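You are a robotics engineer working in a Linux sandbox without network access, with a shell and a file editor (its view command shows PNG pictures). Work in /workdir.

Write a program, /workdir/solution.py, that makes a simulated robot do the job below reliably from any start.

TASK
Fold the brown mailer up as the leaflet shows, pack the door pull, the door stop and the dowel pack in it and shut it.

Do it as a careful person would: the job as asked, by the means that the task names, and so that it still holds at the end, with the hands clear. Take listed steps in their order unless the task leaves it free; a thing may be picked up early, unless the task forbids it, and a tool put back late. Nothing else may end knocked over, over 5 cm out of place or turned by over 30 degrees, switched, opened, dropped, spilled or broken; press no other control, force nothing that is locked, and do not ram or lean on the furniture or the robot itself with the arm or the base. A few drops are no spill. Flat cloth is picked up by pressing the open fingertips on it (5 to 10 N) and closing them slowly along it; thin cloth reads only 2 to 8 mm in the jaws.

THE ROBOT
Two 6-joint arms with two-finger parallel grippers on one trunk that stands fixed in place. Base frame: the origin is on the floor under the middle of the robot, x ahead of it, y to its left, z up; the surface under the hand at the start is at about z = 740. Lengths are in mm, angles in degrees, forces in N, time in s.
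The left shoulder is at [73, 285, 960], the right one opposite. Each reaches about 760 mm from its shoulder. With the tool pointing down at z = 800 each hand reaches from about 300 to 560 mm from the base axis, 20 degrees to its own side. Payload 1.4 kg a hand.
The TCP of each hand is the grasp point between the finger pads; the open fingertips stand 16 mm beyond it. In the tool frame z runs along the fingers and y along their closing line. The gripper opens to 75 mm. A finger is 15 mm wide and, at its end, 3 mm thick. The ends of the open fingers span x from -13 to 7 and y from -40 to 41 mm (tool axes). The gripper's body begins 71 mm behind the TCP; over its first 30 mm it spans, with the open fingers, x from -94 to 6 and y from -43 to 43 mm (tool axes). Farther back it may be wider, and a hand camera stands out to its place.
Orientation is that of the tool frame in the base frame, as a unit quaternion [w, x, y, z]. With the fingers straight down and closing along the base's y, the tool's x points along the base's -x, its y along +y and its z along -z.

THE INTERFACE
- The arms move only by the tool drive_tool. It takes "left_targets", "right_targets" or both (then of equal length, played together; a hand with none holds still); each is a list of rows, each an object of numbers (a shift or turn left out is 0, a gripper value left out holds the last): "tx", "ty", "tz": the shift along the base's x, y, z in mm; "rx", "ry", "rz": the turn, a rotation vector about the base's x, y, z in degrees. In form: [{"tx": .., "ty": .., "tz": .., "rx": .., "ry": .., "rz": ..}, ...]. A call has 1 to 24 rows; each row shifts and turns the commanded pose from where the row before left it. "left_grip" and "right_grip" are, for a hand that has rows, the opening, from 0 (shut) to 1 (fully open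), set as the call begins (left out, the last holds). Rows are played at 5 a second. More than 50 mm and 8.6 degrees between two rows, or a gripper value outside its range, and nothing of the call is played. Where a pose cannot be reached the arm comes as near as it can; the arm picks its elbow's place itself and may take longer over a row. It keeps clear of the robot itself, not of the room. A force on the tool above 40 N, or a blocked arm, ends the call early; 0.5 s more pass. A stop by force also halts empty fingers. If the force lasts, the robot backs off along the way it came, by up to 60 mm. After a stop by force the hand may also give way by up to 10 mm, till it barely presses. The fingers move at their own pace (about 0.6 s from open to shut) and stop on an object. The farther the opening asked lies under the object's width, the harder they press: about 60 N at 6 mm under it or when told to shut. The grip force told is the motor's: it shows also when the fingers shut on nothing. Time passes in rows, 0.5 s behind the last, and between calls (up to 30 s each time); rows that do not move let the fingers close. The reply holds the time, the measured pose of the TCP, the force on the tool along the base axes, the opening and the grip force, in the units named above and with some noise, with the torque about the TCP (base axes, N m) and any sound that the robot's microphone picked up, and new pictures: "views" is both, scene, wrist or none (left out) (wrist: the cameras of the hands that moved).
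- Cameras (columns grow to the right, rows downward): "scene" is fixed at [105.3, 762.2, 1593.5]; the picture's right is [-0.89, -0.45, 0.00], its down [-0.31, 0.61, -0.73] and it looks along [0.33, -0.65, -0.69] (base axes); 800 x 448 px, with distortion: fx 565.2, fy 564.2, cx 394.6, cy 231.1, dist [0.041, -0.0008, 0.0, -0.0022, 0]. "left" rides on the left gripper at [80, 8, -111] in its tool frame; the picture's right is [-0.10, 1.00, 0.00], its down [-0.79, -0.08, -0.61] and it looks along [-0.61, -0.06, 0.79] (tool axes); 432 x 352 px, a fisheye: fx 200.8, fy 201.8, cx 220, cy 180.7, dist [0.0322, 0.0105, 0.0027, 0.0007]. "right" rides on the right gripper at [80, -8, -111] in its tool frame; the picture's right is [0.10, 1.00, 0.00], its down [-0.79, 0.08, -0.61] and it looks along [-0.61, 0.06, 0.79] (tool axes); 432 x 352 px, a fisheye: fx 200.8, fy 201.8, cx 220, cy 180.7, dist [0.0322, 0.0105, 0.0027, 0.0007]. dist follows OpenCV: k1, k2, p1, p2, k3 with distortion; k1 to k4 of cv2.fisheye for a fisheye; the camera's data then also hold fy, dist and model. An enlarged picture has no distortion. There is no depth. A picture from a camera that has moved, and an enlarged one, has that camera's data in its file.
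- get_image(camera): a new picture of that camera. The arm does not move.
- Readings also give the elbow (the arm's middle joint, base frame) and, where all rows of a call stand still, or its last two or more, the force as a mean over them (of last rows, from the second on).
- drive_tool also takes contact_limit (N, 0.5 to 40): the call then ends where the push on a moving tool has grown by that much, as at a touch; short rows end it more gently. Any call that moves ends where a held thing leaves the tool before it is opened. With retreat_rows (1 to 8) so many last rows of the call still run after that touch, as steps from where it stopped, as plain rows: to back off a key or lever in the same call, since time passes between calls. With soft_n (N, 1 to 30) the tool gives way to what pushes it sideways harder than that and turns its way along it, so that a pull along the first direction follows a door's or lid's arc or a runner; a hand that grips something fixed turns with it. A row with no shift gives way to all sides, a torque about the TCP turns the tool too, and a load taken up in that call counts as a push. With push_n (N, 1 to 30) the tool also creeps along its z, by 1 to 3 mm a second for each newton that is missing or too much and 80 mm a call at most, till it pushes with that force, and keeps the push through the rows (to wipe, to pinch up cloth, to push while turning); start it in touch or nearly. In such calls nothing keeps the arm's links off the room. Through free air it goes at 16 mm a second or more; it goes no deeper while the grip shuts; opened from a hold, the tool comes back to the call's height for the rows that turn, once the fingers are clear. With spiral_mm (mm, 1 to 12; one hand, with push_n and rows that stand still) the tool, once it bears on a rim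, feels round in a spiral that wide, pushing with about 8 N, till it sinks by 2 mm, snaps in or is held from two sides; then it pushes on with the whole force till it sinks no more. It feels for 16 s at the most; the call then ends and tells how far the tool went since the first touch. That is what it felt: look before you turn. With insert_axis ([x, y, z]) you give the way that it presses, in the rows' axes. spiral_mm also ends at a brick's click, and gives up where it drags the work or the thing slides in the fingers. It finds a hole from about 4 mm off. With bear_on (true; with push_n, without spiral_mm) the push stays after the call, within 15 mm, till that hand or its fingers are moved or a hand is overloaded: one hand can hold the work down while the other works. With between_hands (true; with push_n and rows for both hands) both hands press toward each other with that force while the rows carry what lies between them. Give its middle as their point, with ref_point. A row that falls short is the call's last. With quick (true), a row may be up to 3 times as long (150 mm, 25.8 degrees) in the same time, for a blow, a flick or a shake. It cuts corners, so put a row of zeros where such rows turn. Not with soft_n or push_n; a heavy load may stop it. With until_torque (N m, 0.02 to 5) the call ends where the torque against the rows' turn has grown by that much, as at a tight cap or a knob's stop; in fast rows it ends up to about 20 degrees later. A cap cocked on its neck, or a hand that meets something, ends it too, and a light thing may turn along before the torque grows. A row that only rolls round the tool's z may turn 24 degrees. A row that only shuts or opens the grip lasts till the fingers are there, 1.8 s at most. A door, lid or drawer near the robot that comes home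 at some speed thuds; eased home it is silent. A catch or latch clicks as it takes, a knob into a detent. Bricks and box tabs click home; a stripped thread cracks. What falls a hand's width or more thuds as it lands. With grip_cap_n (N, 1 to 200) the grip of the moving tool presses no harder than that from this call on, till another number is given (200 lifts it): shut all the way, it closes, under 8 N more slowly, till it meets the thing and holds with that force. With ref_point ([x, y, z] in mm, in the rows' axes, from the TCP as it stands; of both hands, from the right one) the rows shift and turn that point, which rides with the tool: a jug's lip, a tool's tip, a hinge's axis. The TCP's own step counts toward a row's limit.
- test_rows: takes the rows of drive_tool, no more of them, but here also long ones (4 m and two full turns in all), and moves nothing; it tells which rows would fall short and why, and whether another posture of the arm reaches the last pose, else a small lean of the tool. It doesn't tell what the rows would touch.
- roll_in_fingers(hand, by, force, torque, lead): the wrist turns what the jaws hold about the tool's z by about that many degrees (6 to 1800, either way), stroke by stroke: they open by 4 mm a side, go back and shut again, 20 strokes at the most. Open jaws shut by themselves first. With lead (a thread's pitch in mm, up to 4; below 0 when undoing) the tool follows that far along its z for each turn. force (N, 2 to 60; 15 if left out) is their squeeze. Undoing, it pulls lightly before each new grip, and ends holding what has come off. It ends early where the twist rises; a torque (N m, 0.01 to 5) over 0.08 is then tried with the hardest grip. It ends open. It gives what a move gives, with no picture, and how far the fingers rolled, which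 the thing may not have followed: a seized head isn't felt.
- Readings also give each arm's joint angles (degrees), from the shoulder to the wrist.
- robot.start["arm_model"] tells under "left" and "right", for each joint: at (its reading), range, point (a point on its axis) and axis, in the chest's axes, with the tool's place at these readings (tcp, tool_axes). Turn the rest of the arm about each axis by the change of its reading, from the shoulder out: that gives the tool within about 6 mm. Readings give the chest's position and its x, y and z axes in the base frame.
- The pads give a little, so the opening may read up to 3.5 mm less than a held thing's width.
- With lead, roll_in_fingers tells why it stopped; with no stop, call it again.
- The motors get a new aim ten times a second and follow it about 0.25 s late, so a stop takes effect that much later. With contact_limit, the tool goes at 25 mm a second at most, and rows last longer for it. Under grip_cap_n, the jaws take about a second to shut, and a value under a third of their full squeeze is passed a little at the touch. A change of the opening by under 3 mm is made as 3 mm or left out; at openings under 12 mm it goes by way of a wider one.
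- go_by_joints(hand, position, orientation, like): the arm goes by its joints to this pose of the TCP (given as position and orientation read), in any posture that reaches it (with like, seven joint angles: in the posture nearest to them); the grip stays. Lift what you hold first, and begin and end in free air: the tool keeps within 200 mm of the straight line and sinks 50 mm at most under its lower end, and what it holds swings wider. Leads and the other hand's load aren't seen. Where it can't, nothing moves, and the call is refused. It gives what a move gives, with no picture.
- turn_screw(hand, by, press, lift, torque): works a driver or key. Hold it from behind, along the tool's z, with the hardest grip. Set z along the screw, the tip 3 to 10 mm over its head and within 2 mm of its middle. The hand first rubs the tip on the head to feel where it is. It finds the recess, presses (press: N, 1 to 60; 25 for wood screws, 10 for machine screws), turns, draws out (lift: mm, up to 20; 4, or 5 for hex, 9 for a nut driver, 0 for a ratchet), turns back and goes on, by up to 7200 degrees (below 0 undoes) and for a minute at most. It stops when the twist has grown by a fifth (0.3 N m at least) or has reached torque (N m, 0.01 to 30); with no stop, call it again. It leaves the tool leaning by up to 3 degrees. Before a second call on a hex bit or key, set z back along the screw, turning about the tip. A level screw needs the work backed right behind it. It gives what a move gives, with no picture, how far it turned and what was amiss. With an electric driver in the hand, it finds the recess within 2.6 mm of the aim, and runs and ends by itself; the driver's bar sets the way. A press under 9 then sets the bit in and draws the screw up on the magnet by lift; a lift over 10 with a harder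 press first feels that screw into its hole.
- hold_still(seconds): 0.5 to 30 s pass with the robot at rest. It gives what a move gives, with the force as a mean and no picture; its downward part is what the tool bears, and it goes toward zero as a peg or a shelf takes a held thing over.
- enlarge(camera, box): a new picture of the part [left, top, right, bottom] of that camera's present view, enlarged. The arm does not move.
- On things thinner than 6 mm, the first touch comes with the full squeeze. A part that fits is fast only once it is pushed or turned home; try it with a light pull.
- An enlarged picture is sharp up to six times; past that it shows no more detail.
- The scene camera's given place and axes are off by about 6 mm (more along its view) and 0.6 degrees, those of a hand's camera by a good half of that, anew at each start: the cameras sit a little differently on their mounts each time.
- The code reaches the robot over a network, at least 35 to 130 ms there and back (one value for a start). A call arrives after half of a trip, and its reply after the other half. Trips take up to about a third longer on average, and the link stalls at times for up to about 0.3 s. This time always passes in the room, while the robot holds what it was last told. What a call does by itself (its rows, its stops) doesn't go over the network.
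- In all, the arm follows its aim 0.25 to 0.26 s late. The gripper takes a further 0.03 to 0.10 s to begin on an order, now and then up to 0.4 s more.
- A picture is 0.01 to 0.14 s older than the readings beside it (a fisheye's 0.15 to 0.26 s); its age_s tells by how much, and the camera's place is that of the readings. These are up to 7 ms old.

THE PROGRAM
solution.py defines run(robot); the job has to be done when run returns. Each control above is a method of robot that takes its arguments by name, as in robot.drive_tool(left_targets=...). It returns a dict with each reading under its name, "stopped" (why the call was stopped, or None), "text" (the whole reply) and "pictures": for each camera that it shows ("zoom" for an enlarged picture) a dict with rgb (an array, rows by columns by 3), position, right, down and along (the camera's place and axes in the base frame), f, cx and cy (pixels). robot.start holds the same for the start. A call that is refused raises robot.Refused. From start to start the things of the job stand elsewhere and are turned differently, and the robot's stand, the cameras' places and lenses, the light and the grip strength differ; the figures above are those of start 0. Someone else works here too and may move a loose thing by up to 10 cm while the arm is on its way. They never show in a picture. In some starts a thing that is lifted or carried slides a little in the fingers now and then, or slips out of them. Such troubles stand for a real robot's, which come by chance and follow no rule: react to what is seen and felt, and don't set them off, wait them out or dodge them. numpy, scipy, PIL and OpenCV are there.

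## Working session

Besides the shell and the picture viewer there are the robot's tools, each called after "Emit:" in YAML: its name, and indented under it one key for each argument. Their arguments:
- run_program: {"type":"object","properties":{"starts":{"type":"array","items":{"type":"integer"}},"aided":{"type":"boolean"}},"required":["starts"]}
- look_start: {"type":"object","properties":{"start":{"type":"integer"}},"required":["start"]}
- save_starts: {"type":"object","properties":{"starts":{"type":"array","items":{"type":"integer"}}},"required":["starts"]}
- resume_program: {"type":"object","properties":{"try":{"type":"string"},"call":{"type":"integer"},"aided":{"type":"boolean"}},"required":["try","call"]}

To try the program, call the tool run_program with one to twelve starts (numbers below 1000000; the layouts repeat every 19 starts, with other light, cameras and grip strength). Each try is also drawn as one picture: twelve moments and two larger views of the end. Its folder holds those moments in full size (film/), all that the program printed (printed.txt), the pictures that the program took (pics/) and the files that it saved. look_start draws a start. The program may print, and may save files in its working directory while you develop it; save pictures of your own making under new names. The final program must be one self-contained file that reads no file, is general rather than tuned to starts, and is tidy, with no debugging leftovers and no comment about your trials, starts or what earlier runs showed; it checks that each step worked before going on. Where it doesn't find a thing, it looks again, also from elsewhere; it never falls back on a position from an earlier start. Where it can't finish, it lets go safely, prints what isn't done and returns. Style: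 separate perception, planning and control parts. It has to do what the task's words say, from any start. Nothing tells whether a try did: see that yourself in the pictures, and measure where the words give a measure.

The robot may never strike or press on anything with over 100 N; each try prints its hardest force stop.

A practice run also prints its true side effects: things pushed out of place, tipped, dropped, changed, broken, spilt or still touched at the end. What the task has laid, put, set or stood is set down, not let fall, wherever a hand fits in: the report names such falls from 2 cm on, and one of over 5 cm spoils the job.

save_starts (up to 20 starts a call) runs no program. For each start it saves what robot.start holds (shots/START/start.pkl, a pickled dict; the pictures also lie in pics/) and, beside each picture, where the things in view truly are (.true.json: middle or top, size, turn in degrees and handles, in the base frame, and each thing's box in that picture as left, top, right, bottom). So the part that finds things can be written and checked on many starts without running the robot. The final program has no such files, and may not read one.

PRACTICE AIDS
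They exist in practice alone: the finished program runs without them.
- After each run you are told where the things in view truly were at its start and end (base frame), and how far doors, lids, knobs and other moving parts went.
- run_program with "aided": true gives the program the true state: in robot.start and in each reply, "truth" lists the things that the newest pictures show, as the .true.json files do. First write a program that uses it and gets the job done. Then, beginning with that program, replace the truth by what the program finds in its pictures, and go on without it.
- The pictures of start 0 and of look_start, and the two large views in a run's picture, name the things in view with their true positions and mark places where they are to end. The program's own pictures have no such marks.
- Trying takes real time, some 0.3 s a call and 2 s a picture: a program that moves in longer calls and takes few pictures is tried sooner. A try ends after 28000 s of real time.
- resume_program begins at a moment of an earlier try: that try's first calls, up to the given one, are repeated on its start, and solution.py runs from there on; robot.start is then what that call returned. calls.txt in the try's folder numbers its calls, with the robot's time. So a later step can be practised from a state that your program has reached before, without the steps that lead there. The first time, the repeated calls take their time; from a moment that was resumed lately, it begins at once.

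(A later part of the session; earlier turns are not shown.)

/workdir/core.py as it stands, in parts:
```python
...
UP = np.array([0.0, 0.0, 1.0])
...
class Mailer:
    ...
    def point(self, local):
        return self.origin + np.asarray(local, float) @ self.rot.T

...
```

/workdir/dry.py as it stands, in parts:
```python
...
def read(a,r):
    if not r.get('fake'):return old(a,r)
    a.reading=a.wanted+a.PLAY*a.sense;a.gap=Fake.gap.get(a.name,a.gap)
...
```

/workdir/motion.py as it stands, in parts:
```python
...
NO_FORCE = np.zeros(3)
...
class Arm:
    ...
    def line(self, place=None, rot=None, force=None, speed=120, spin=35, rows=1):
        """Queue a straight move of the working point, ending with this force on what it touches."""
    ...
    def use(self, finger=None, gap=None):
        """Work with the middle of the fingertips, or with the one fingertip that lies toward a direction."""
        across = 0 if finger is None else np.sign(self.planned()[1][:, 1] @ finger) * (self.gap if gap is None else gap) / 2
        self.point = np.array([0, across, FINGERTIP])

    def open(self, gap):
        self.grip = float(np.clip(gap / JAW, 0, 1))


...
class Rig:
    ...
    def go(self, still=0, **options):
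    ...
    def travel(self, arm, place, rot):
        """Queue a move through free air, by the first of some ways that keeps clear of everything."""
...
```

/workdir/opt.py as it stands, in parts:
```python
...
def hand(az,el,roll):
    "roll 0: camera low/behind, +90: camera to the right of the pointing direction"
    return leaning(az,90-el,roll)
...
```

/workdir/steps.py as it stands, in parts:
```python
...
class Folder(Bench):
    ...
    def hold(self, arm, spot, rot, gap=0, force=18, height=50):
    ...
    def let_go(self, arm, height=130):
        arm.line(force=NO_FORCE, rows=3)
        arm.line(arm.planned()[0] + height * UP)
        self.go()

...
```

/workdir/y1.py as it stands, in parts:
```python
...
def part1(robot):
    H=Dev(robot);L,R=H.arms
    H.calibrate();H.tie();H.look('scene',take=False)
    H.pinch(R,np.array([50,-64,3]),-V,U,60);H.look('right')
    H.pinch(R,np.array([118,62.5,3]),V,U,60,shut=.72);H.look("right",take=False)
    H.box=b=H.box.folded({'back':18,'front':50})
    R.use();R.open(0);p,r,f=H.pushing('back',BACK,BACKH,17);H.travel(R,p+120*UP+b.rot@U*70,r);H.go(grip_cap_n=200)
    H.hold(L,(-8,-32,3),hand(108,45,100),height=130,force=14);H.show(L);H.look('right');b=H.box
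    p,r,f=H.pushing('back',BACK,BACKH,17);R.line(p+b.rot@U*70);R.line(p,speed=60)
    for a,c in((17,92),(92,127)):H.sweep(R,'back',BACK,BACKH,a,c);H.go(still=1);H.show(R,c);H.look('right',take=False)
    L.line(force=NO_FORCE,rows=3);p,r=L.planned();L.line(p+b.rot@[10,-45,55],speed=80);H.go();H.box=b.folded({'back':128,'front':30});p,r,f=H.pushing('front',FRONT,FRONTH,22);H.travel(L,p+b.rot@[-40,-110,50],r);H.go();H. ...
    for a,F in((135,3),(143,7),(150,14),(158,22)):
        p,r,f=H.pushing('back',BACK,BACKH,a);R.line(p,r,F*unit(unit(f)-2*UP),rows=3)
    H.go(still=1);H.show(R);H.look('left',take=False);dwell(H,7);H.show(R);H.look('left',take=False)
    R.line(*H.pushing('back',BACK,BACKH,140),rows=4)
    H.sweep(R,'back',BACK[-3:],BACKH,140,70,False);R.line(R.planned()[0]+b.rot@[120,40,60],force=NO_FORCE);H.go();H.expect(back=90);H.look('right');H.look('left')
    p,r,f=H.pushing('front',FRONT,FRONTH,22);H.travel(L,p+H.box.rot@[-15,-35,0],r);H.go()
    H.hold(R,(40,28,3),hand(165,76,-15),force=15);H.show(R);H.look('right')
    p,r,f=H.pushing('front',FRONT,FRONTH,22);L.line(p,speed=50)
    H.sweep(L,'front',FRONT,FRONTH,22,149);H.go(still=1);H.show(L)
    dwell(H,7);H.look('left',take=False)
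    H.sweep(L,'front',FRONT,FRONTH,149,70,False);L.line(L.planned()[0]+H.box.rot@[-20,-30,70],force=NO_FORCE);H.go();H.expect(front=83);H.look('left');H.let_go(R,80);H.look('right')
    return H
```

```bash
cd /workdir && cat base.py sight.py && cat b.sh d.sh v.sh tape.py dry.py build.py
```

```text
from sight import *


def viewpoints(arm, camera, target, count):
    """Varied hand poses from which the camera faces the target."""
    spread = np.random.default_rng(1)
    poses = []
    for _ in range(600):
        azimuth = heading(target - arm.chain.points[0])
        rot = from_rotvec([*spread.uniform(-32, 32, 2), 0]) @ leaning(azimuth, 8, spread.uniform(-95, 95))
        gaze = rot @ unit([-0.35, 0, 1])
        place = target + [*spread.uniform(-40, 40, 2), 0] - gaze * spread.uniform(240, 380)
        place = place - rot @ (camera.nominal[0] - arm.point)
        if not (290 < place[0] < 490 and -70 < place[1] * arm.side < 300 and place[2] > TABLE + 100):
            continue
        q, miss = arm.posture(place, rot)
        if miss < 0.5 and np.abs(q[:, None] - arm.chain.range).min() > 8:
            poses.append((q[5], place, rot))
        if len(poses) == count:
            break
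    return [pose[1:] for pose in sorted(poses, key=lambda pose: pose[0])]


class Bench(Rig):
    """The robot with its cameras, and what it knows of the mailer."""

    def __init__(self, robot):
        super().__init__(robot)
        self.cameras = {arm: HandCamera(arm, robot.start) for arm in self.arms}
        self.box = None

    def obstacles(self):
        return np.zeros((1, 3)) if self.box is None else self.box.cloud()

    def shoot(self, arm):
        self.reply = self.robot.get_image(camera=arm.name)
        return self.cameras[arm].view(self.reply['pictures'][arm.name])

    def rest(self, *arms):
        for arm in arms:
            arm.use()
            self.travel(arm, *rest_pose(arm))
        self.go()

    def calibrate(self):
        found = []
        for arm in self.arms:
            view = self.cameras[arm].view(self.robot.start['pictures'][arm.name])
            blank = search_blank(view)
            found.append((register(view, blank)[1], blank))
        blank = max(found, key=lambda item: item[0])[1]
        self.rest(*self.arms)
        sightings = []
        for arm in self.arms:
            camera, lags = self.cameras[arm], []
            target = 0.5 * blank.point([0, 50, 0]) + 0.5 * np.array([400, 90 * arm.side, TABLE])
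            for pose in viewpoints(arm, camera, target, 10):
                self.travel(arm, *pose)
                self.go(still=2)
                view, fitting = sight_blank(self.shoot(arm), blank)
                lags.append(arm.wanted - arm.q)
                if fitting > 100:
                    sightings.append((camera, arm.q, view))
            arm.bias = arm.bias + 0.7 * np.mean(lags, 0)
            self.rest(arm)
        self.box, misfit = calibrate(sightings, blank)
        say('calibrated', len(sightings), round(misfit, 2), [self.box.x, self.box.y, self.box.yaw], *[np.r_[a.stated.at - a.chain.at, self.cameras[a].mount] for a in self.arms])

    def find_flat(self, arm):
        view = self.shoot(arm)
        seen, fitting = sight_blank(view, self.box)
        rot = view.rot @ seen.rot.T
        place = view.place + rot @ (self.box.origin - seen.place)
        self.box = Mailer(place[0], place[1], heading(rot @ self.box.rot[:, 0]), self.box.folds)
        say('flat', fitting, place, self.box.yaw)

    def drag(self, arm, handle, goal, closing):
        """Slide the mailer to a goal with both open fingertips pressed on a spot of it."""
        box = self.box
        spin = wrap(goal.yaw - box.yaw)
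        start = box.point(handle)
        rot = leaning(closing - spin / 2)
        arm.use()
        arm.open(JAW)
        self.travel(arm, start + 70 * UP, rot)
        self.go()
        arm.line(start + 10 * UP, speed=70)
        arm.line(start, speed=20)
        arm.line(force=-12 * UP, rows=3)
        self.go()
        self.show(arm)
        count = 1 + int(max(abs(spin) / 4, np.linalg.norm(goal.origin - box.origin) / 12))
        for f in np.arange(1, count + 1) / count:
            place = start + f * (goal.point(handle) - start)
            arm.line(place, turn(UP, f * spin) @ rot, force=-12 * UP + 6.5 * unit(goal.point(handle) - start + 1e-3))
        self.go()
        self.show(arm)
        arm.line(force=NO_FORCE, rows=3)
        arm.line(goal.point(handle) + 150 * UP)
        self.go(still=1)
        self.box = goal
from motion import *


class View:
    """A picture with the camera that took it."""

    def __init__(self, picture, place=None, rot=None, hidden=None):
        self.picture = picture
        self.rgb = picture['rgb']
        self.place = np.array(picture['position'], float) if place is None else place
        self.rot = np.column_stack([picture[k] for k in ('right', 'down', 'along')]) if rot is None else rot
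        self.hidden = np.zeros(self.rgb.shape[:2], bool) if hidden is None else hidden

    def moved(self, change):
        """The same picture as seen by a camera shifted and turned a little."""
        return View(self.picture, self.place + change[:3], from_rotvec(change[3:]) @ self.rot, self.hidden)

    def project(self, points):
        """Pixels of points in the room; those that the lens cannot see land far outside the picture."""
        lens = self.picture
        x, y, z = np.moveaxis((points - self.place) @ self.rot, -1, 0)
        if lens.get('model') == 'fisheye':
            r = np.hypot(x, y) + 1e-9
            angle = np.arctan2(r, z)
            gain = angle * np.polyval([*lens['dist'][::-1], 1], angle ** 2) / r
            a, b, seen = x * gain, y * gain, angle < 1.4
        else:
            a, b = x / np.maximum(z, 1), y / np.maximum(z, 1)
            r2 = a * a + b * b
            k1, k2, p1, p2, k3 = lens.get('dist', np.zeros(5))
            gain = np.polyval([k3, k2, k1, 1], r2)
            a, b = (a * gain + 2 * p1 * a * b + p2 * (r2 + 2 * a * a),
                    b * gain + 2 * p2 * a * b + p1 * (r2 + 2 * b * b))
            seen = (z > 1) & (r2 < 1.5)
        pixels = np.stack([lens['cx'] + lens['f'] * a, lens['cy'] + lens.get('fy', lens['f']) * b], -1)
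        return np.where(seen[..., None], pixels, -1000.0)

    def shows(self, pixels):
        """Which pixels lie in the picture and are not covered."""
        return map_coordinates((~self.hidden).astype(np.uint8), [pixels[..., 1], pixels[..., 0]], order=0) > 0

    def sample(self, image, pixels):
        return map_coordinates(image, [pixels[..., 1], pixels[..., 0]], order=1)

    def yellowness(self):
        """High on card and pale wood, low on the table, the floor and the robot, in light and in shade."""
        r, g, b = np.log(gaussian_filter(self.rgb.astype(np.float32), (0.8, 0.8, 0)) + 12).transpose(2, 0, 1)
        return g - b - 0.25 * (r - g)


def gripper_solids(gap):
    """Point sets in the tool frame whose hulls hold the fingers and the gripper's body."""
    profile = [(0, -6, 2.5), (20, -20, 6), (40, -38, 13), (55, -58, 18), (68, -90, 22), (74, -94, 24)]
    solids = [[(x, s * y, FINGERTIP - h) for h, back, thick in (lower, upper)
               for x in np.linspace(back, 6.5, 5) for y in (gap / 2, gap / 2 + thick)]
              for s in (1, -1) for lower, upper in zip(profile, profile[1:])]
    wide = max(48, gap / 2 + 24)
    for half, ends in ((wide, (-57, -74)), (45, (-60, -100))):
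        solids.append([(x, y, z) for x in (-94, -40, 6.5) for y in np.linspace(-half, half, 7) for z in ends])
    solids.append([(-44 + 32 * cos(a), 32 * sin(a), z) for a in range(0, 360, 30) for z in (-100, -150, -200)])
    return [np.array(solid, float) for solid in solids]


class HandCamera:
    """The camera on one hand, with what has been learnt about its mount."""

    def __init__(self, arm, start):
        self.arm = arm
        view = View(start['pictures'][arm.name])
        tcp, rot = arm.stated.pose(arm.reading)
        self.nominal = (view.place - tcp) @ rot, rot.T @ view.rot
        self.mount = np.zeros(6)

    def pose(self, tcp, rot, mount):
        return tcp + rot @ (self.nominal[0] + mount[:3]), rot @ from_rotvec(mount[3:]) @ self.nominal[1]

    def view(self, picture):
        """The picture with the camera's true place; the joint readings follow from the place that it states."""
        arm, stated = self.arm, View(picture)
        rot = stated.rot @ self.nominal[1].T
        arm.reading = arm.stated.solve(stated.place - rot @ self.nominal[0], rot, arm.reading, steps=6)[0]
        tcp, rot = arm.chain.pose(arm.q)
        view = View(picture, *self.pose(tcp, rot, self.mount))
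        hidden = np.zeros(view.hidden.shape, np.uint8)
        for solid in gripper_solids(self.arm.gap):
            pixels = view.project(tcp + solid @ rot.T)
            cv2.fillConvexPoly(hidden, cv2.convexHull(pixels[pixels[:, 0] > -999].astype(np.int32)), 1)
        rows, columns = np.indices(hidden.shape)
        hidden[np.hypot(columns - picture['cx'], rows - picture['cy']) > 1.12 * picture['f']] = 1
        view.hidden = cv2.dilate(hidden, np.ones((13, 13), np.uint8)) > 0
        return view


def table_grid(x_range, y_range, step, height=TABLE):
    x, y = np.meshgrid(np.arange(*x_range, step), np.arange(*y_range, step), indexing='ij')
    return np.stack([x, y, np.full(x.shape, height)], -1).astype(float)


def flat_outline():
    """Points round the rim of the flat blank, with their outward normals."""
    points, normals = [], []
    for panel in PANELS.values():
        for a, b in zip(panel['outline'], np.roll(panel['outline'], -1, 0)):
            count = round(np.linalg.norm(b - a) / 6)
            for f in (np.arange(count) + 0.5) / max(count, 1):
                point, normal = a + f * (b - a), unit([b[1] - a[1], a[0] - b[0]])
                beyond = point + np.outer([1, 5], normal)
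                if not any(inside(other['outline'], beyond).any() for other in PANELS.values()):
                    points.append([*point, CARD])
                    normals.append([*normal, 0])
    return np.array(points), np.array(normals)


FLAT_OUTLINE = flat_outline()


def search_blank(view, near=None):
    """Rough pose of the flat blank: the best match of its outline to the card colour on the table."""
    step, half = 8, 46
    grid = table_grid((200 - half * step, 620 + half * step), (-350 - half * step, 350 + half * step), step)
    pixels = view.project(grid)
    seen, colour = view.shows(pixels), view.sample(view.yellowness(), pixels)
    low, high = np.percentile(colour[seen], [40, 96])
    card = (np.clip(2 * (colour - (low + high) / 2) / (high - low + 1e-3), -0.7, 0.7) * seen).astype(np.float32)
    best = None
    for yaw in range(-180, 180, 5) if near is None else near.yaw + np.arange(-16, 17, 4):
        shape = np.zeros((2 * half + 1, 2 * half + 1), np.uint8)
        for panel in PANELS.values():
            corners = panel['outline'] @ turn(UP, yaw)[:2, :2].T / step + half
            cv2.fillPoly(shape, [np.round(corners[:, ::-1]).astype(np.int32)], 1)
        template = 1.5 * shape - 0.5 * cv2.dilate(shape, np.ones((9, 9), np.uint8))
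        score = cv2.matchTemplate(card, template.astype(np.float32), cv2.TM_CCORR)
        if near is not None:
            score[np.linalg.norm(grid[half:-half, half:-half] - near.origin, axis=-1) > 130] = -1e9
        i, j = np.unravel_index(score.argmax(), score.shape)
        if best is None or score[i, j] > best[0]:
            best = score[i, j], Mailer(*grid[i + half, j + half, :2], yaw)
    return best[1]


def register(view, blank, reaches=(22, 14, 8, 5, 3, 3)):
    """Correct a view's camera pose by the rim of the flat blank; also gives how many rim points fit."""
    image = gaussian_filter(view.rgb.astype(np.float32) @ np.float32([0.3, 0.9, -0.6]), 0.7)
    points, outward = blank.point(FLAT_OUTLINE[0]), FLAT_OUTLINE[1] @ blank.rot.T
    fitting = 0
    for reach in reaches:
        pixels = view.project(points)
        along = view.project(points + np.cross(UP, outward)) - pixels
        normal = along[:, ::-1] * [1, -1] / (np.linalg.norm(along, axis=1)[:, None] + 1e-9)
        normal *= np.sign(((view.project(points + outward) - pixels) * normal).sum(1))[:, None]
        offsets = np.arange(-reach - 1.5, reach + 1.6, 0.5)
        across = pixels[:, None] + offsets[:, None] * normal[:, None]
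        profile, seen = view.sample(image, across), view.shows(across)
        found, strength = peaks((profile[:, :-2] - profile[:, 2:]) * seen[:, :-2] * seen[:, 2:])
        good = (strength > 4) & view.shows(pixels)
        if good.sum() < 40:
            return view, 0
        target = pixels + (offsets[1] + 0.5 * found)[:, None] * normal
        for _ in range(4):
            def misfit(change):
                return ((view.moved(change).project(points[good]) - target[good]) * normal[good]).sum(1)
            change, residual = robust_step(misfit, np.array([20, 20, 20, 6, 6, 6.0]))
            view = view.moved(change)
        fitting = int((np.abs(residual) < 0.8).sum())
    return view, fitting


def sight_blank(view, blank):
    """The view with its camera placed where it must be if the flat blank lies at this pose."""
    rough = search_blank(view, blank)
    view = View(view.picture, blank.point(rough.local(view.place)), blank.rot @ rough.rot.T @ view.rot, view.hidden)
    return register(view, blank)


def peaks(curves):
    """Place, to a fraction of a step, and height of the top of each row."""
    rows, top = np.arange(len(curves)), curves[:, 1:-1].argmax(1) + 1
    a, b, c = curves[rows, top - 1], curves[rows, top], curves[rows, top + 1]
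    return top + np.clip(0.5 * (a - c) / np.minimum(a - 2 * b + c, -1e-6), -1, 1), b


def robust_step(misfit, spread):
    """One Gauss-Newton step that gives little weight to outliers; spread is how far each unknown may go."""
    residual = misfit(np.zeros(len(spread)))
    jac = np.stack([(misfit(0.01 * e) - residual) / 0.01 for e in np.eye(len(spread))], 1)
    scale = max(0.4, 1.5 * np.median(np.abs(residual)))
    weight = 1 / (1 + (residual / scale) ** 2) ** 2 / scale ** 2
    normal = jac.T @ (weight[:, None] * jac) + np.diag(1 / spread ** 2)
    return -np.linalg.solve(normal, jac.T @ (weight * residual)), residual


def calibrate(sightings, blank):
    """Fit the joint offsets and camera mounts to views registered on the blank; gives the blank's pose and the misfit.

    A sighting is (hand camera, joint readings, registered view)."""
    cameras = list(dict.fromkeys(camera for camera, _, _ in sightings))
    prior = np.r_[0.01, 0.01, 0.01, np.tile(np.r_[[0.25] * 6, [1.4] * 3, [0.25] * 3, [1.4] * 3], len(cameras))]

    def unpack(x):
        return Mailer(blank.x + x[0], blank.y + x[1], blank.yaw + x[2]), dict(zip(cameras, x[3:].reshape(-1, 15)))

    def misfit(x):
        moved, unknowns = unpack(x)
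        chains = {camera: camera.arm.stated.corrected(unknowns[camera]) for camera in cameras}
        errors = []
        for camera, q, view in sightings:
            place, rot = camera.pose(*chains[camera].pose(q), unknowns[camera][9:])
            errors += [moved.local(place) - blank.local(view.place),
                       4 * to_rotvec(moved.rot.T @ rot @ view.rot.T @ blank.rot)]
        return np.r_[np.concatenate(errors), prior * x]

    rough = least_squares(misfit, np.zeros(len(prior)), max_nfev=5)
    fit = least_squares(misfit, rough.x, loss='soft_l1', f_scale=2.5, max_nfev=8)
    moved, unknowns = unpack(fit.x)
    for camera in cameras:
        camera.arm.chain, camera.mount = camera.arm.stated.corrected(unknowns[camera]), unknowns[camera][9:]
    return moved, np.sqrt(np.mean(fit.fun[:6 * len(sightings)] ** 2))
python3 build.py core.py motion.py sight.py base.py steps.py devx.py "$@"
cat $(ls -d runs/* | tail -1)/dbg.txt | cut -c1-${1:-200} | head -${2:-60}
# montage of the last N pictures of the newest run: sh v.sh N cols scale
d=$(ls -d runs/* | tail -1); python3 mont.py ${2:-2} ${3:-1.5} tmp/m.png $(ls $d/pics/*.png | tail -${1:-2})
import pickle as _pk
class Tape:
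    "development only: records replies; replays the first calls of an earlier try before going live"
    def __init__(s,robot):
        s.r=robot;s.Refused=robot.Refused;s.old=[];s.n=0;s.f=open('tape.pkl','wb');s.start=robot.start
        if RESUME:
            f=open(f'/workdir/runs/{RESUME[0]}/tape.pkl','rb');s.start=_pk.load(f);s.old=[_pk.load(f) for _ in range(RESUME[1])]
        _pk.dump(s.start,s.f)
    def __getattr__(s,name):
        def call(**k):
            if s.n<len(s.old):
                n0,k0,r=s.old[s.n]
                if n0!=name: raise RuntimeError(f'tape differs at {s.n+1}: {n0} vs {name}')
            else:
                try:r=dict(getattr(s.r,name)(**k))
                except s.Refused as e:r=str(e)
            s.n+=1;_pk.dump((name,k,r),s.f);s.f.flush()
            if s.n==len(s.old): open('dbg.txt','w').write(f'--- live after call {s.n}\n')
            if isinstance(r,str):raise s.Refused(r)
            return r
        return call
_run=run
def run(robot): _run(Tape(robot))
"dry run of solution.py: after the tape, a robot that is always where it is wanted"
import sys,os,pickle,traceback,numpy as np
os.chdir('/workdir/tmp');open('dbg.txt','w').close()
g={};exec(compile(open('/workdir/solution.py').read(),'/workdir/solution.py','exec'),g)
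class Fake:
    class Refused(Exception):pass
    start=pickle.load(open('/workdir/shots/13/start.pkl','rb'));gap={}
    def __getattr__(s,n):
        def f(**k):
            for h in('left','right'):
                if h+'_grip' in k:s.gap[h]=75*k[h+'_grip']
            return {'stopped':None,'text':'','fake':True,'left_position':0,'pictures':s.start['pictures']}
        return f
old=g['Arm'].read
def read(a,r):
    if not r.get('fake'):return old(a,r)
    a.reading=a.wanted+a.PLAY*a.sense;a.gap=Fake.gap.get(a.name,a.gap)
g['Arm'].read=read;g['DRY']=True
try:g['run'](Fake())
except Exception:print(''.join(traceback.format_exc().splitlines(True)[-9:])[:1200])
os.system('grep -E "IK miss|TRAVEL|NOTE" dbg.txt | cut -c1-170 | head -12')
import sys,re
out='';res=None
for f in sys.argv[1:]:
    if ':' in f: res=(f.split(':')[0],int(f.split(':')[1]));continue
    t=open(f).read()
    out+=re.sub(r'^from \w+ import \*\n','',t,flags=re.M)+'\n'
open('solution.py','w').write(out+f'RESUME={res}\n'+open('tape.py').read())
```

```bash
cd /workdir; cat opt2.py; nproc; free -g
```

```text
"dev: hand-key optimiser with exact panel distances"
from opt import *
EDG={n:(p['outline'],np.roll(p['outline'],-1,0)-p['outline']) for n,p in PANELS.items()}
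def pdist(P,fr,name):
    R,t=fr[name];L=(P-t)@R;a,d=EDG[name];X=L[:,None,:2]-a
    D=np.linalg.norm(X-np.clip((X*d).sum(-1)/(d*d).sum(-1),0,1)[...,None]*d,axis=-1).min(1)
    return np.hypot(np.where(inside(a,L[:,:2]),0,D),L[:,2])
def slack(a,q,F,gap,why=False):
    "F: dict(T=tree,fr=frames,names=exact panels,o=other spheres)"
    a.gap=gap;P,r=a.spheres(q);p,R=a.pose(q);h=np.linalg.norm(P-p,axis=1);k=h>14;P,r,h=P[k],r[k],h[k];need=np.minimum(.2*h,15)
    D={'things':F['T'].query(P)[0]-r-1.5-need,'table':P[:,2]-TABLE-r-.6*need,'shelf':np.hypot(np.maximum(P[:,0]-162,0),np.maximum(P[:,2]-852,0))-r-15}
    for n in F['names']:D[n]=pdist(P,F['fr'],n)-r-1.5-need+(np.clip(38-h,0,20) if n==F['names'][0] and 'n' in F else 0)
    if F.get('o') is not None:D['arm']=(np.linalg.norm(P[:,None]-F['o'][0],axis=-1)-F['o'][1]).min(1)-r-35
    n=min(D,key=lambda n:D[n].min())
    return (D[n].min(),n,round(h[D[n].argmin()])) if why else D[n].min()
def frame(at,p,b,names,o=None,skip=()):
    return dict(at=at,p=p,rot=b.rot,fr=b.frames(),names=names,T=tree(b,list(names)+list(skip)),o=o)
def score2(a,frames,keys,gap=0,cap=10,verbose=False):
    S=[]
    for FF in frames:
        q=None
        for F in FF:
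            R=F['rot']@blend(keys,F['at']);q,e=a.posture(F['p'],R) if q is None else a.chain.solve(F['p']-R@a.point,R,q,steps=12)
            c=slack(a,q,F,gap,True);S.append(min(c[0],margin(a,q)-10-e,cap,60*(R[:,2]@F['n']+.15) if 'n' in F else 99))
            if verbose:print('  ',round(F['at']),q,'slack',round(c[0]),*c[1:],'miss',round(e,1),'marg',round(margin(a,q)))
    S=np.array(S);K=np.array(keys)[:,1:]
    return S.min()+.5*S.mean()-.01*np.abs(np.diff(K,axis=0)).sum()
def tune2(a,frames,keys,gap=0,n=200,step=16,seed=0,cap=10):
    g=np.random.default_rng(seed);K=np.array(keys,float);s=score2(a,frames,K,gap,cap)
    for i in range(n):
        N=K.copy();d=g.normal(size=(len(K),3))*step*(.15**(i/n))*[1,.6,1.5]
        N[:,1:]+=d*(g.random((len(K),1))<.5) if i%3 else d[0]
        t=score2(a,frames,N,gap,cap)
        if t>s:s,K=t,N
    return round(s,1),np.round(K).astype(int).tolist()
def wall_holder(b,s=1,u=55,lean=25):
    a=ARM['left' if s>0 else 'right'];p,fr=b.on('front',-s*u,-112);r=axes(fr[:,1]*cos(lean)+s*fr[:,0]*sin(lean),-s*fr[:,0]);a.gap=3;pt=a.point;a.point=np.array([0,0,16.]);q,e=a.posture(p,r);a.point=pt
    return a.spheres(q)
2
               total        used        free      shared  buff/cache   available
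Mem:               3           0           3           0           0           3
Swap:              0           0           0
```

View /workdir/start0/pics/000_scene.png

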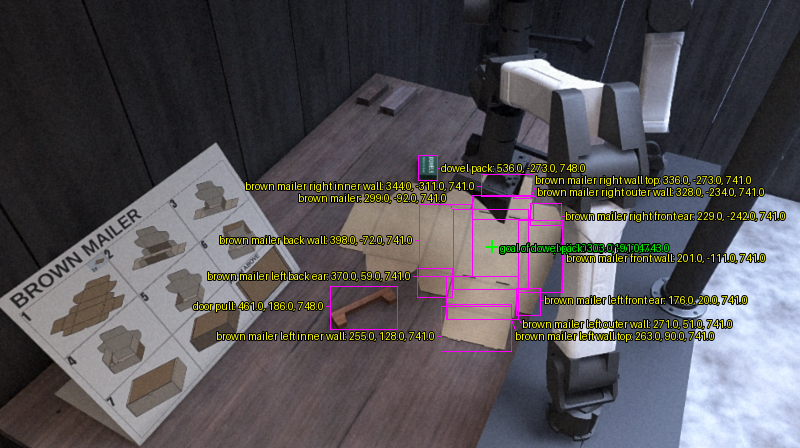

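```bash
cd /workdir && python3 - <<'E'
import re
s=open('y1.py').read()
s=s.replace("H.hold(R,(40,28,3),hand(165,76,-15),force=15);","R.use();R.open(0);H.travel(R,H.box.point((55,-5,70)),H.box.rot@hand(165,76,-15));R.line(H.box.point((38,26,15)),speed=70);R.line(H.box.point((38,26,3)),speed=20);R.line(force=-15*UP,rows=4);H.go();")
open('y1.py','w').write(s)
E
sh b.sh y1.py y2.py y3.py 051_start13:82 && time python3 dry.py; cat runs/051_start13/dbg.txt | cut -c1-180 | head -40
```

```text
   TRAVEL right lack 14.0 ends 2.7 136.5
  File "/workdir/solution.py", line 969, in part2
    H.rest(R);grasp_wall(H,L);carry(H,L,Mailer(420,0,-90));release_wall(H,L);H.look('left')
    ~~~~~~^^^
  File "/workdir/solution.py", line 733, in rest
    self.travel(arm, *rest_pose(arm))
    ~~~~~~~~~~~^^^^^^^^^^^^^^^^^^^^^^
  File "/workdir/solution.py", line 464, in travel
    raise Setback(f'the {arm.name} arm finds no free way')
Setback: the right arm finds no free way

--- live after call 77
[77]  TRUTH 388 -44 z741 yaw -130.5 tilt 0 back=126 front=26
   TRAVEL left lack 9.7 ends 29.6 40.7
[81]  r tip [56.9 25.9 51.6] err [ -0.4 -10.5   4.5] [-1.   0.4  0.4] F [-1.5  1.3  1.8] gap 0.0
[82]  TRUTH 385 -43 z741 yaw -131.5 tilt 0 back=126 front=26
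[83]  r tip [56.9 11.4 40.6] err [  1.9 -10.6   8.1] [-2.7  0.5  0.6] F [-0.7  3.4  5.8] gap 0.0
[84]  r tip [56.8 10.4 39.6] err [  1.8 -11.6   7.1] [-2.4  0.   0.5] F [-1.3  2.2  4.8] gap 0.0
[85]  TRUTH 381 -37 z741 yaw -131.5 tilt 0 back=139 front=26 Rbe=-6
[86]  TRUTH 381 -37 z741 yaw -131.5 tilt 0 back=139 front=26 Rbe=-6
[88]  TRUTH 378 -36 z741 yaw -132.5 tilt 0 back=79 front=26 Rbe=-1
[89]  TRUTH 378 -36 z741 yaw -132.5 tilt 0 back=79 front=26 Rbe=-1
   TRAVEL right lack 16.0 ends 59.2 9.7
[93]  r tip [27.9 27.2  0.8] err [ 2.9 -4.8 -2.2] [-0.1 -0.8  0.3] F [ 0.2  0.7 20.6] gap 0.0
[94]  TRUTH 378 -36 z741 yaw -132.5 tilt 0 back=79 front=26 Lbe=-1 Rbe=-1
[95] 92 l tip [-44.4 -72.8  50.3] err [ 0.6 -5.6 -6.5] [-1.7 -0.4  0.1] F [-0.7 -7.1  1.8] gap 0.0
[96]  TRUTH 378 -36 z741 yaw -132.5 tilt 0 back=79 front=82 Lbe=-1 Rbe=-1
[97] 149 l tip [-46.1 -28.8  32.2] err [-1.1 -8.7  0.8] [-1.7 -0.8  0.3] F [-0.6 -8.   8.4] gap 0.0
[98]  TRUTH 378 -36 z741 yaw -132.5 tilt 0 back=79 front=140 Lbe=-1 Lfe=-9 Rbe=-1 Rfe=-9
[100]  TRUTH 379 -36 z741 yaw -132.5 tilt 0 back=79 front=141 Lbe=-1 Lfe=-13 Rbe=-1 Rfe=-13
[102]  TRUTH 379 -36 z741 yaw -132.5 tilt 0 back=79 front=83 Lbe=-1 Lfe=-1 Rbe=-1 Rfe=-1
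[104]  TRUTH 379 -36 z741 yaw -132.5 tilt 0 back=79 front=83 Lbe=-1 Lfe=-1 Rbe=-1 Rfe=-1
real	0m6.817s
user	0m6.508s
sys	0m0.192s
```

```bash
cd /workdir && python3 - <<'E'
s=open('y1.py').read()
s=s.replace("H.let_go(R,80);","R.line(force=NO_FORCE,rows=3);R.line(H.box.point((45,10,40)));R.line(H.box.point((70,-25,105)));H.go();")
open('y1.py','w').write(s)
E
sh b.sh y1.py y2.py y3.py 051_start13:82 && time python3 dry.py
```

```text
real	0m8.424s
user	0m7.769s
sys	0m0.348s
```

Emit:
resume_program:
  try: "051_start13"
  call: 82
  aided: true

```text
start 13: the program ran to its end; ended at 564 s after 158 calls; force stops 0; side effects: fittings front is still touched; fittings right side is still touched; fittings right inner is still touched; picture: runs/059_start13/film.png
truly, at the start (base frame, mm): brown mailer middle [391.0, -43.0, 741.0], turned -131.0 degrees; door pull middle [493.0, 400.0, 748.0], turned -93.0 degrees; brown mailer inside top [394.0, -46.0, 743.0], turned -131.0 degrees; door stop middle [296.0, -409.0, 748.0], turned -58.0 degrees; dowel pack middle [652.0, -384.0, 748.0], turned -60.0 degrees; brown mailer front wall middle [315.0, 23.0, 741.0], turned to 0.0 degrees (shut 90.0, open 0.0); brown mailer right front ear middle [228.0, -78.0, 741.0], turned to -0.0 degrees (shut 90.0, open 0.0); brown mailer right wall top middle [268.0, -182.0, 741.0], turned to 0.0 degrees (shut 90.0, open 0.0); brown mailer right outer wall middle [295.0, -152.0, 741.0], turned to 0.0 degrees (shut 90.0, open 0.0); brown mailer right inner wall middle [242.0, -211.0, 741.0], turned to 0.0 degrees (shut 90.0, open 0.0); brown mailer left front ear middle [405.0, 123.0, 741.0], turned to -0.0 degrees (shut 90.0, open 0.0); brown mailer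 right back ear middle [377.0, -209.0, 741.0], turned to 0.0 degrees (shut 90.0, open 0.0); brown mailer left outer wall middle [486.0, 66.0, 741.0], turned to 0.0 degrees (shut 90.0, open 0.0); brown mailer back wall middle [466.0, -109.0, 741.0], turned to -0.0 degrees (shut 90.0, open 0.0); brown mailer right lid wing middle [458.0, -268.0, 741.0], turned to 0.0 degrees (shut 90.0, open 0.0); brown mailer left wall top middle [513.0, 96.0, 741.0], turned to 0.0 degrees (shut 90.0, open 0.0)
truly, at the end (base frame, mm): brown mailer middle [420.0, 4.0, 742.0], turned -90.0 degrees; door pull middle [493.0, 400.0, 748.0], turned -93.0 degrees; brown mailer inside top [424.0, 4.0, 743.0], turned -90.0 degrees; door stop middle [296.0, -409.0, 748.0], turned -58.0 degrees; dowel pack middle [652.0, -384.0, 748.0], turned -60.0 degrees; brown mailer right wall top middle [420.0, -103.0, 818.0], turned to 24.9 degrees (shut 90.0, open 0.0); brown mailer right inner wall middle [420.0, -81.0, 791.0], turned to 120.9 degrees (shut 90.0, open 0.0); brown mailer right outer wall middle [421.0, -104.0, 778.0], turned to 89.8 degrees (shut 90.0, open 0.0); brown mailer right front ear middle [383.0, -101.0, 779.0], turned to 89.6 degrees (shut 90.0, open 0.0); brown mailer left front ear middle [382.0, 111.0, 779.0], turned to 86.5 degrees (shut 90.0, open 0.0); brown mailer right back ear middle [463.0, -101.0, 782.0], turned to 89.6 degrees (shut 90.0, open 0.0); brown mailer front wall middle [353.0, 4.0, 778.0], turned to 85.7 degrees (shut 90.0, open 0.0); brown mailer left back ear middle [462.0, 111.0, 782.0], turned to 86.5 degrees (shut 90.0, open 0.0); brown mailer left outer wall middle [419.0, 149.0, 742.0], turned to 0.2 degrees (shut 90.0, open 0.0); brown mailer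 right lid wing middle [511.0, -120.0, 875.0], turned to -0.0 degrees (shut 90.0, open 0.0); brown mailer back wall middle [491.0, 5.0, 777.0], turned to 78.9 degrees (shut 90.0, open 0.0)
truly, parts that move: brown mailer front wall turns from 90 (shut) to 0 (open) degrees: 0 at the start, 0 to 141.3 on the way, 85.7 at the end; brown mailer right front ear turns from 90 (shut) to 0 (open) degrees: -0 at the start, -13 to 146 on the way, 89.6 at the end; brown mailer right wall top turns from 90 (shut) to 0 (open) degrees: 0 at the start, -0.3 to 24.9 on the way, 24.9 at the end; brown mailer right outer wall turns from 90 (shut) to 0 (open) degrees: 0 at the start, 0 to 90 on the way, 89.8 at the end; brown mailer right inner wall turns from 90 (shut) to 0 (open) degrees: 0 at the start, 0 to 123.4 on the way, 120.9 at the end; brown mailer left front ear turns from 90 (shut) to 0 (open) degrees: -0 at the start, -13 to 147.3 on the way, 86.5 at the end; brown mailer right back ear turns from 90 (shut) to 0 (open) degrees: 0 at the start, -39.2 to 146.6 on the way, 89.6 at the end; brown mailer left outer wall turns from 90 (shut) to 0 (open) degrees: 0 at the start, 0 to 0.3 on the way, 0.2 at the end
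```

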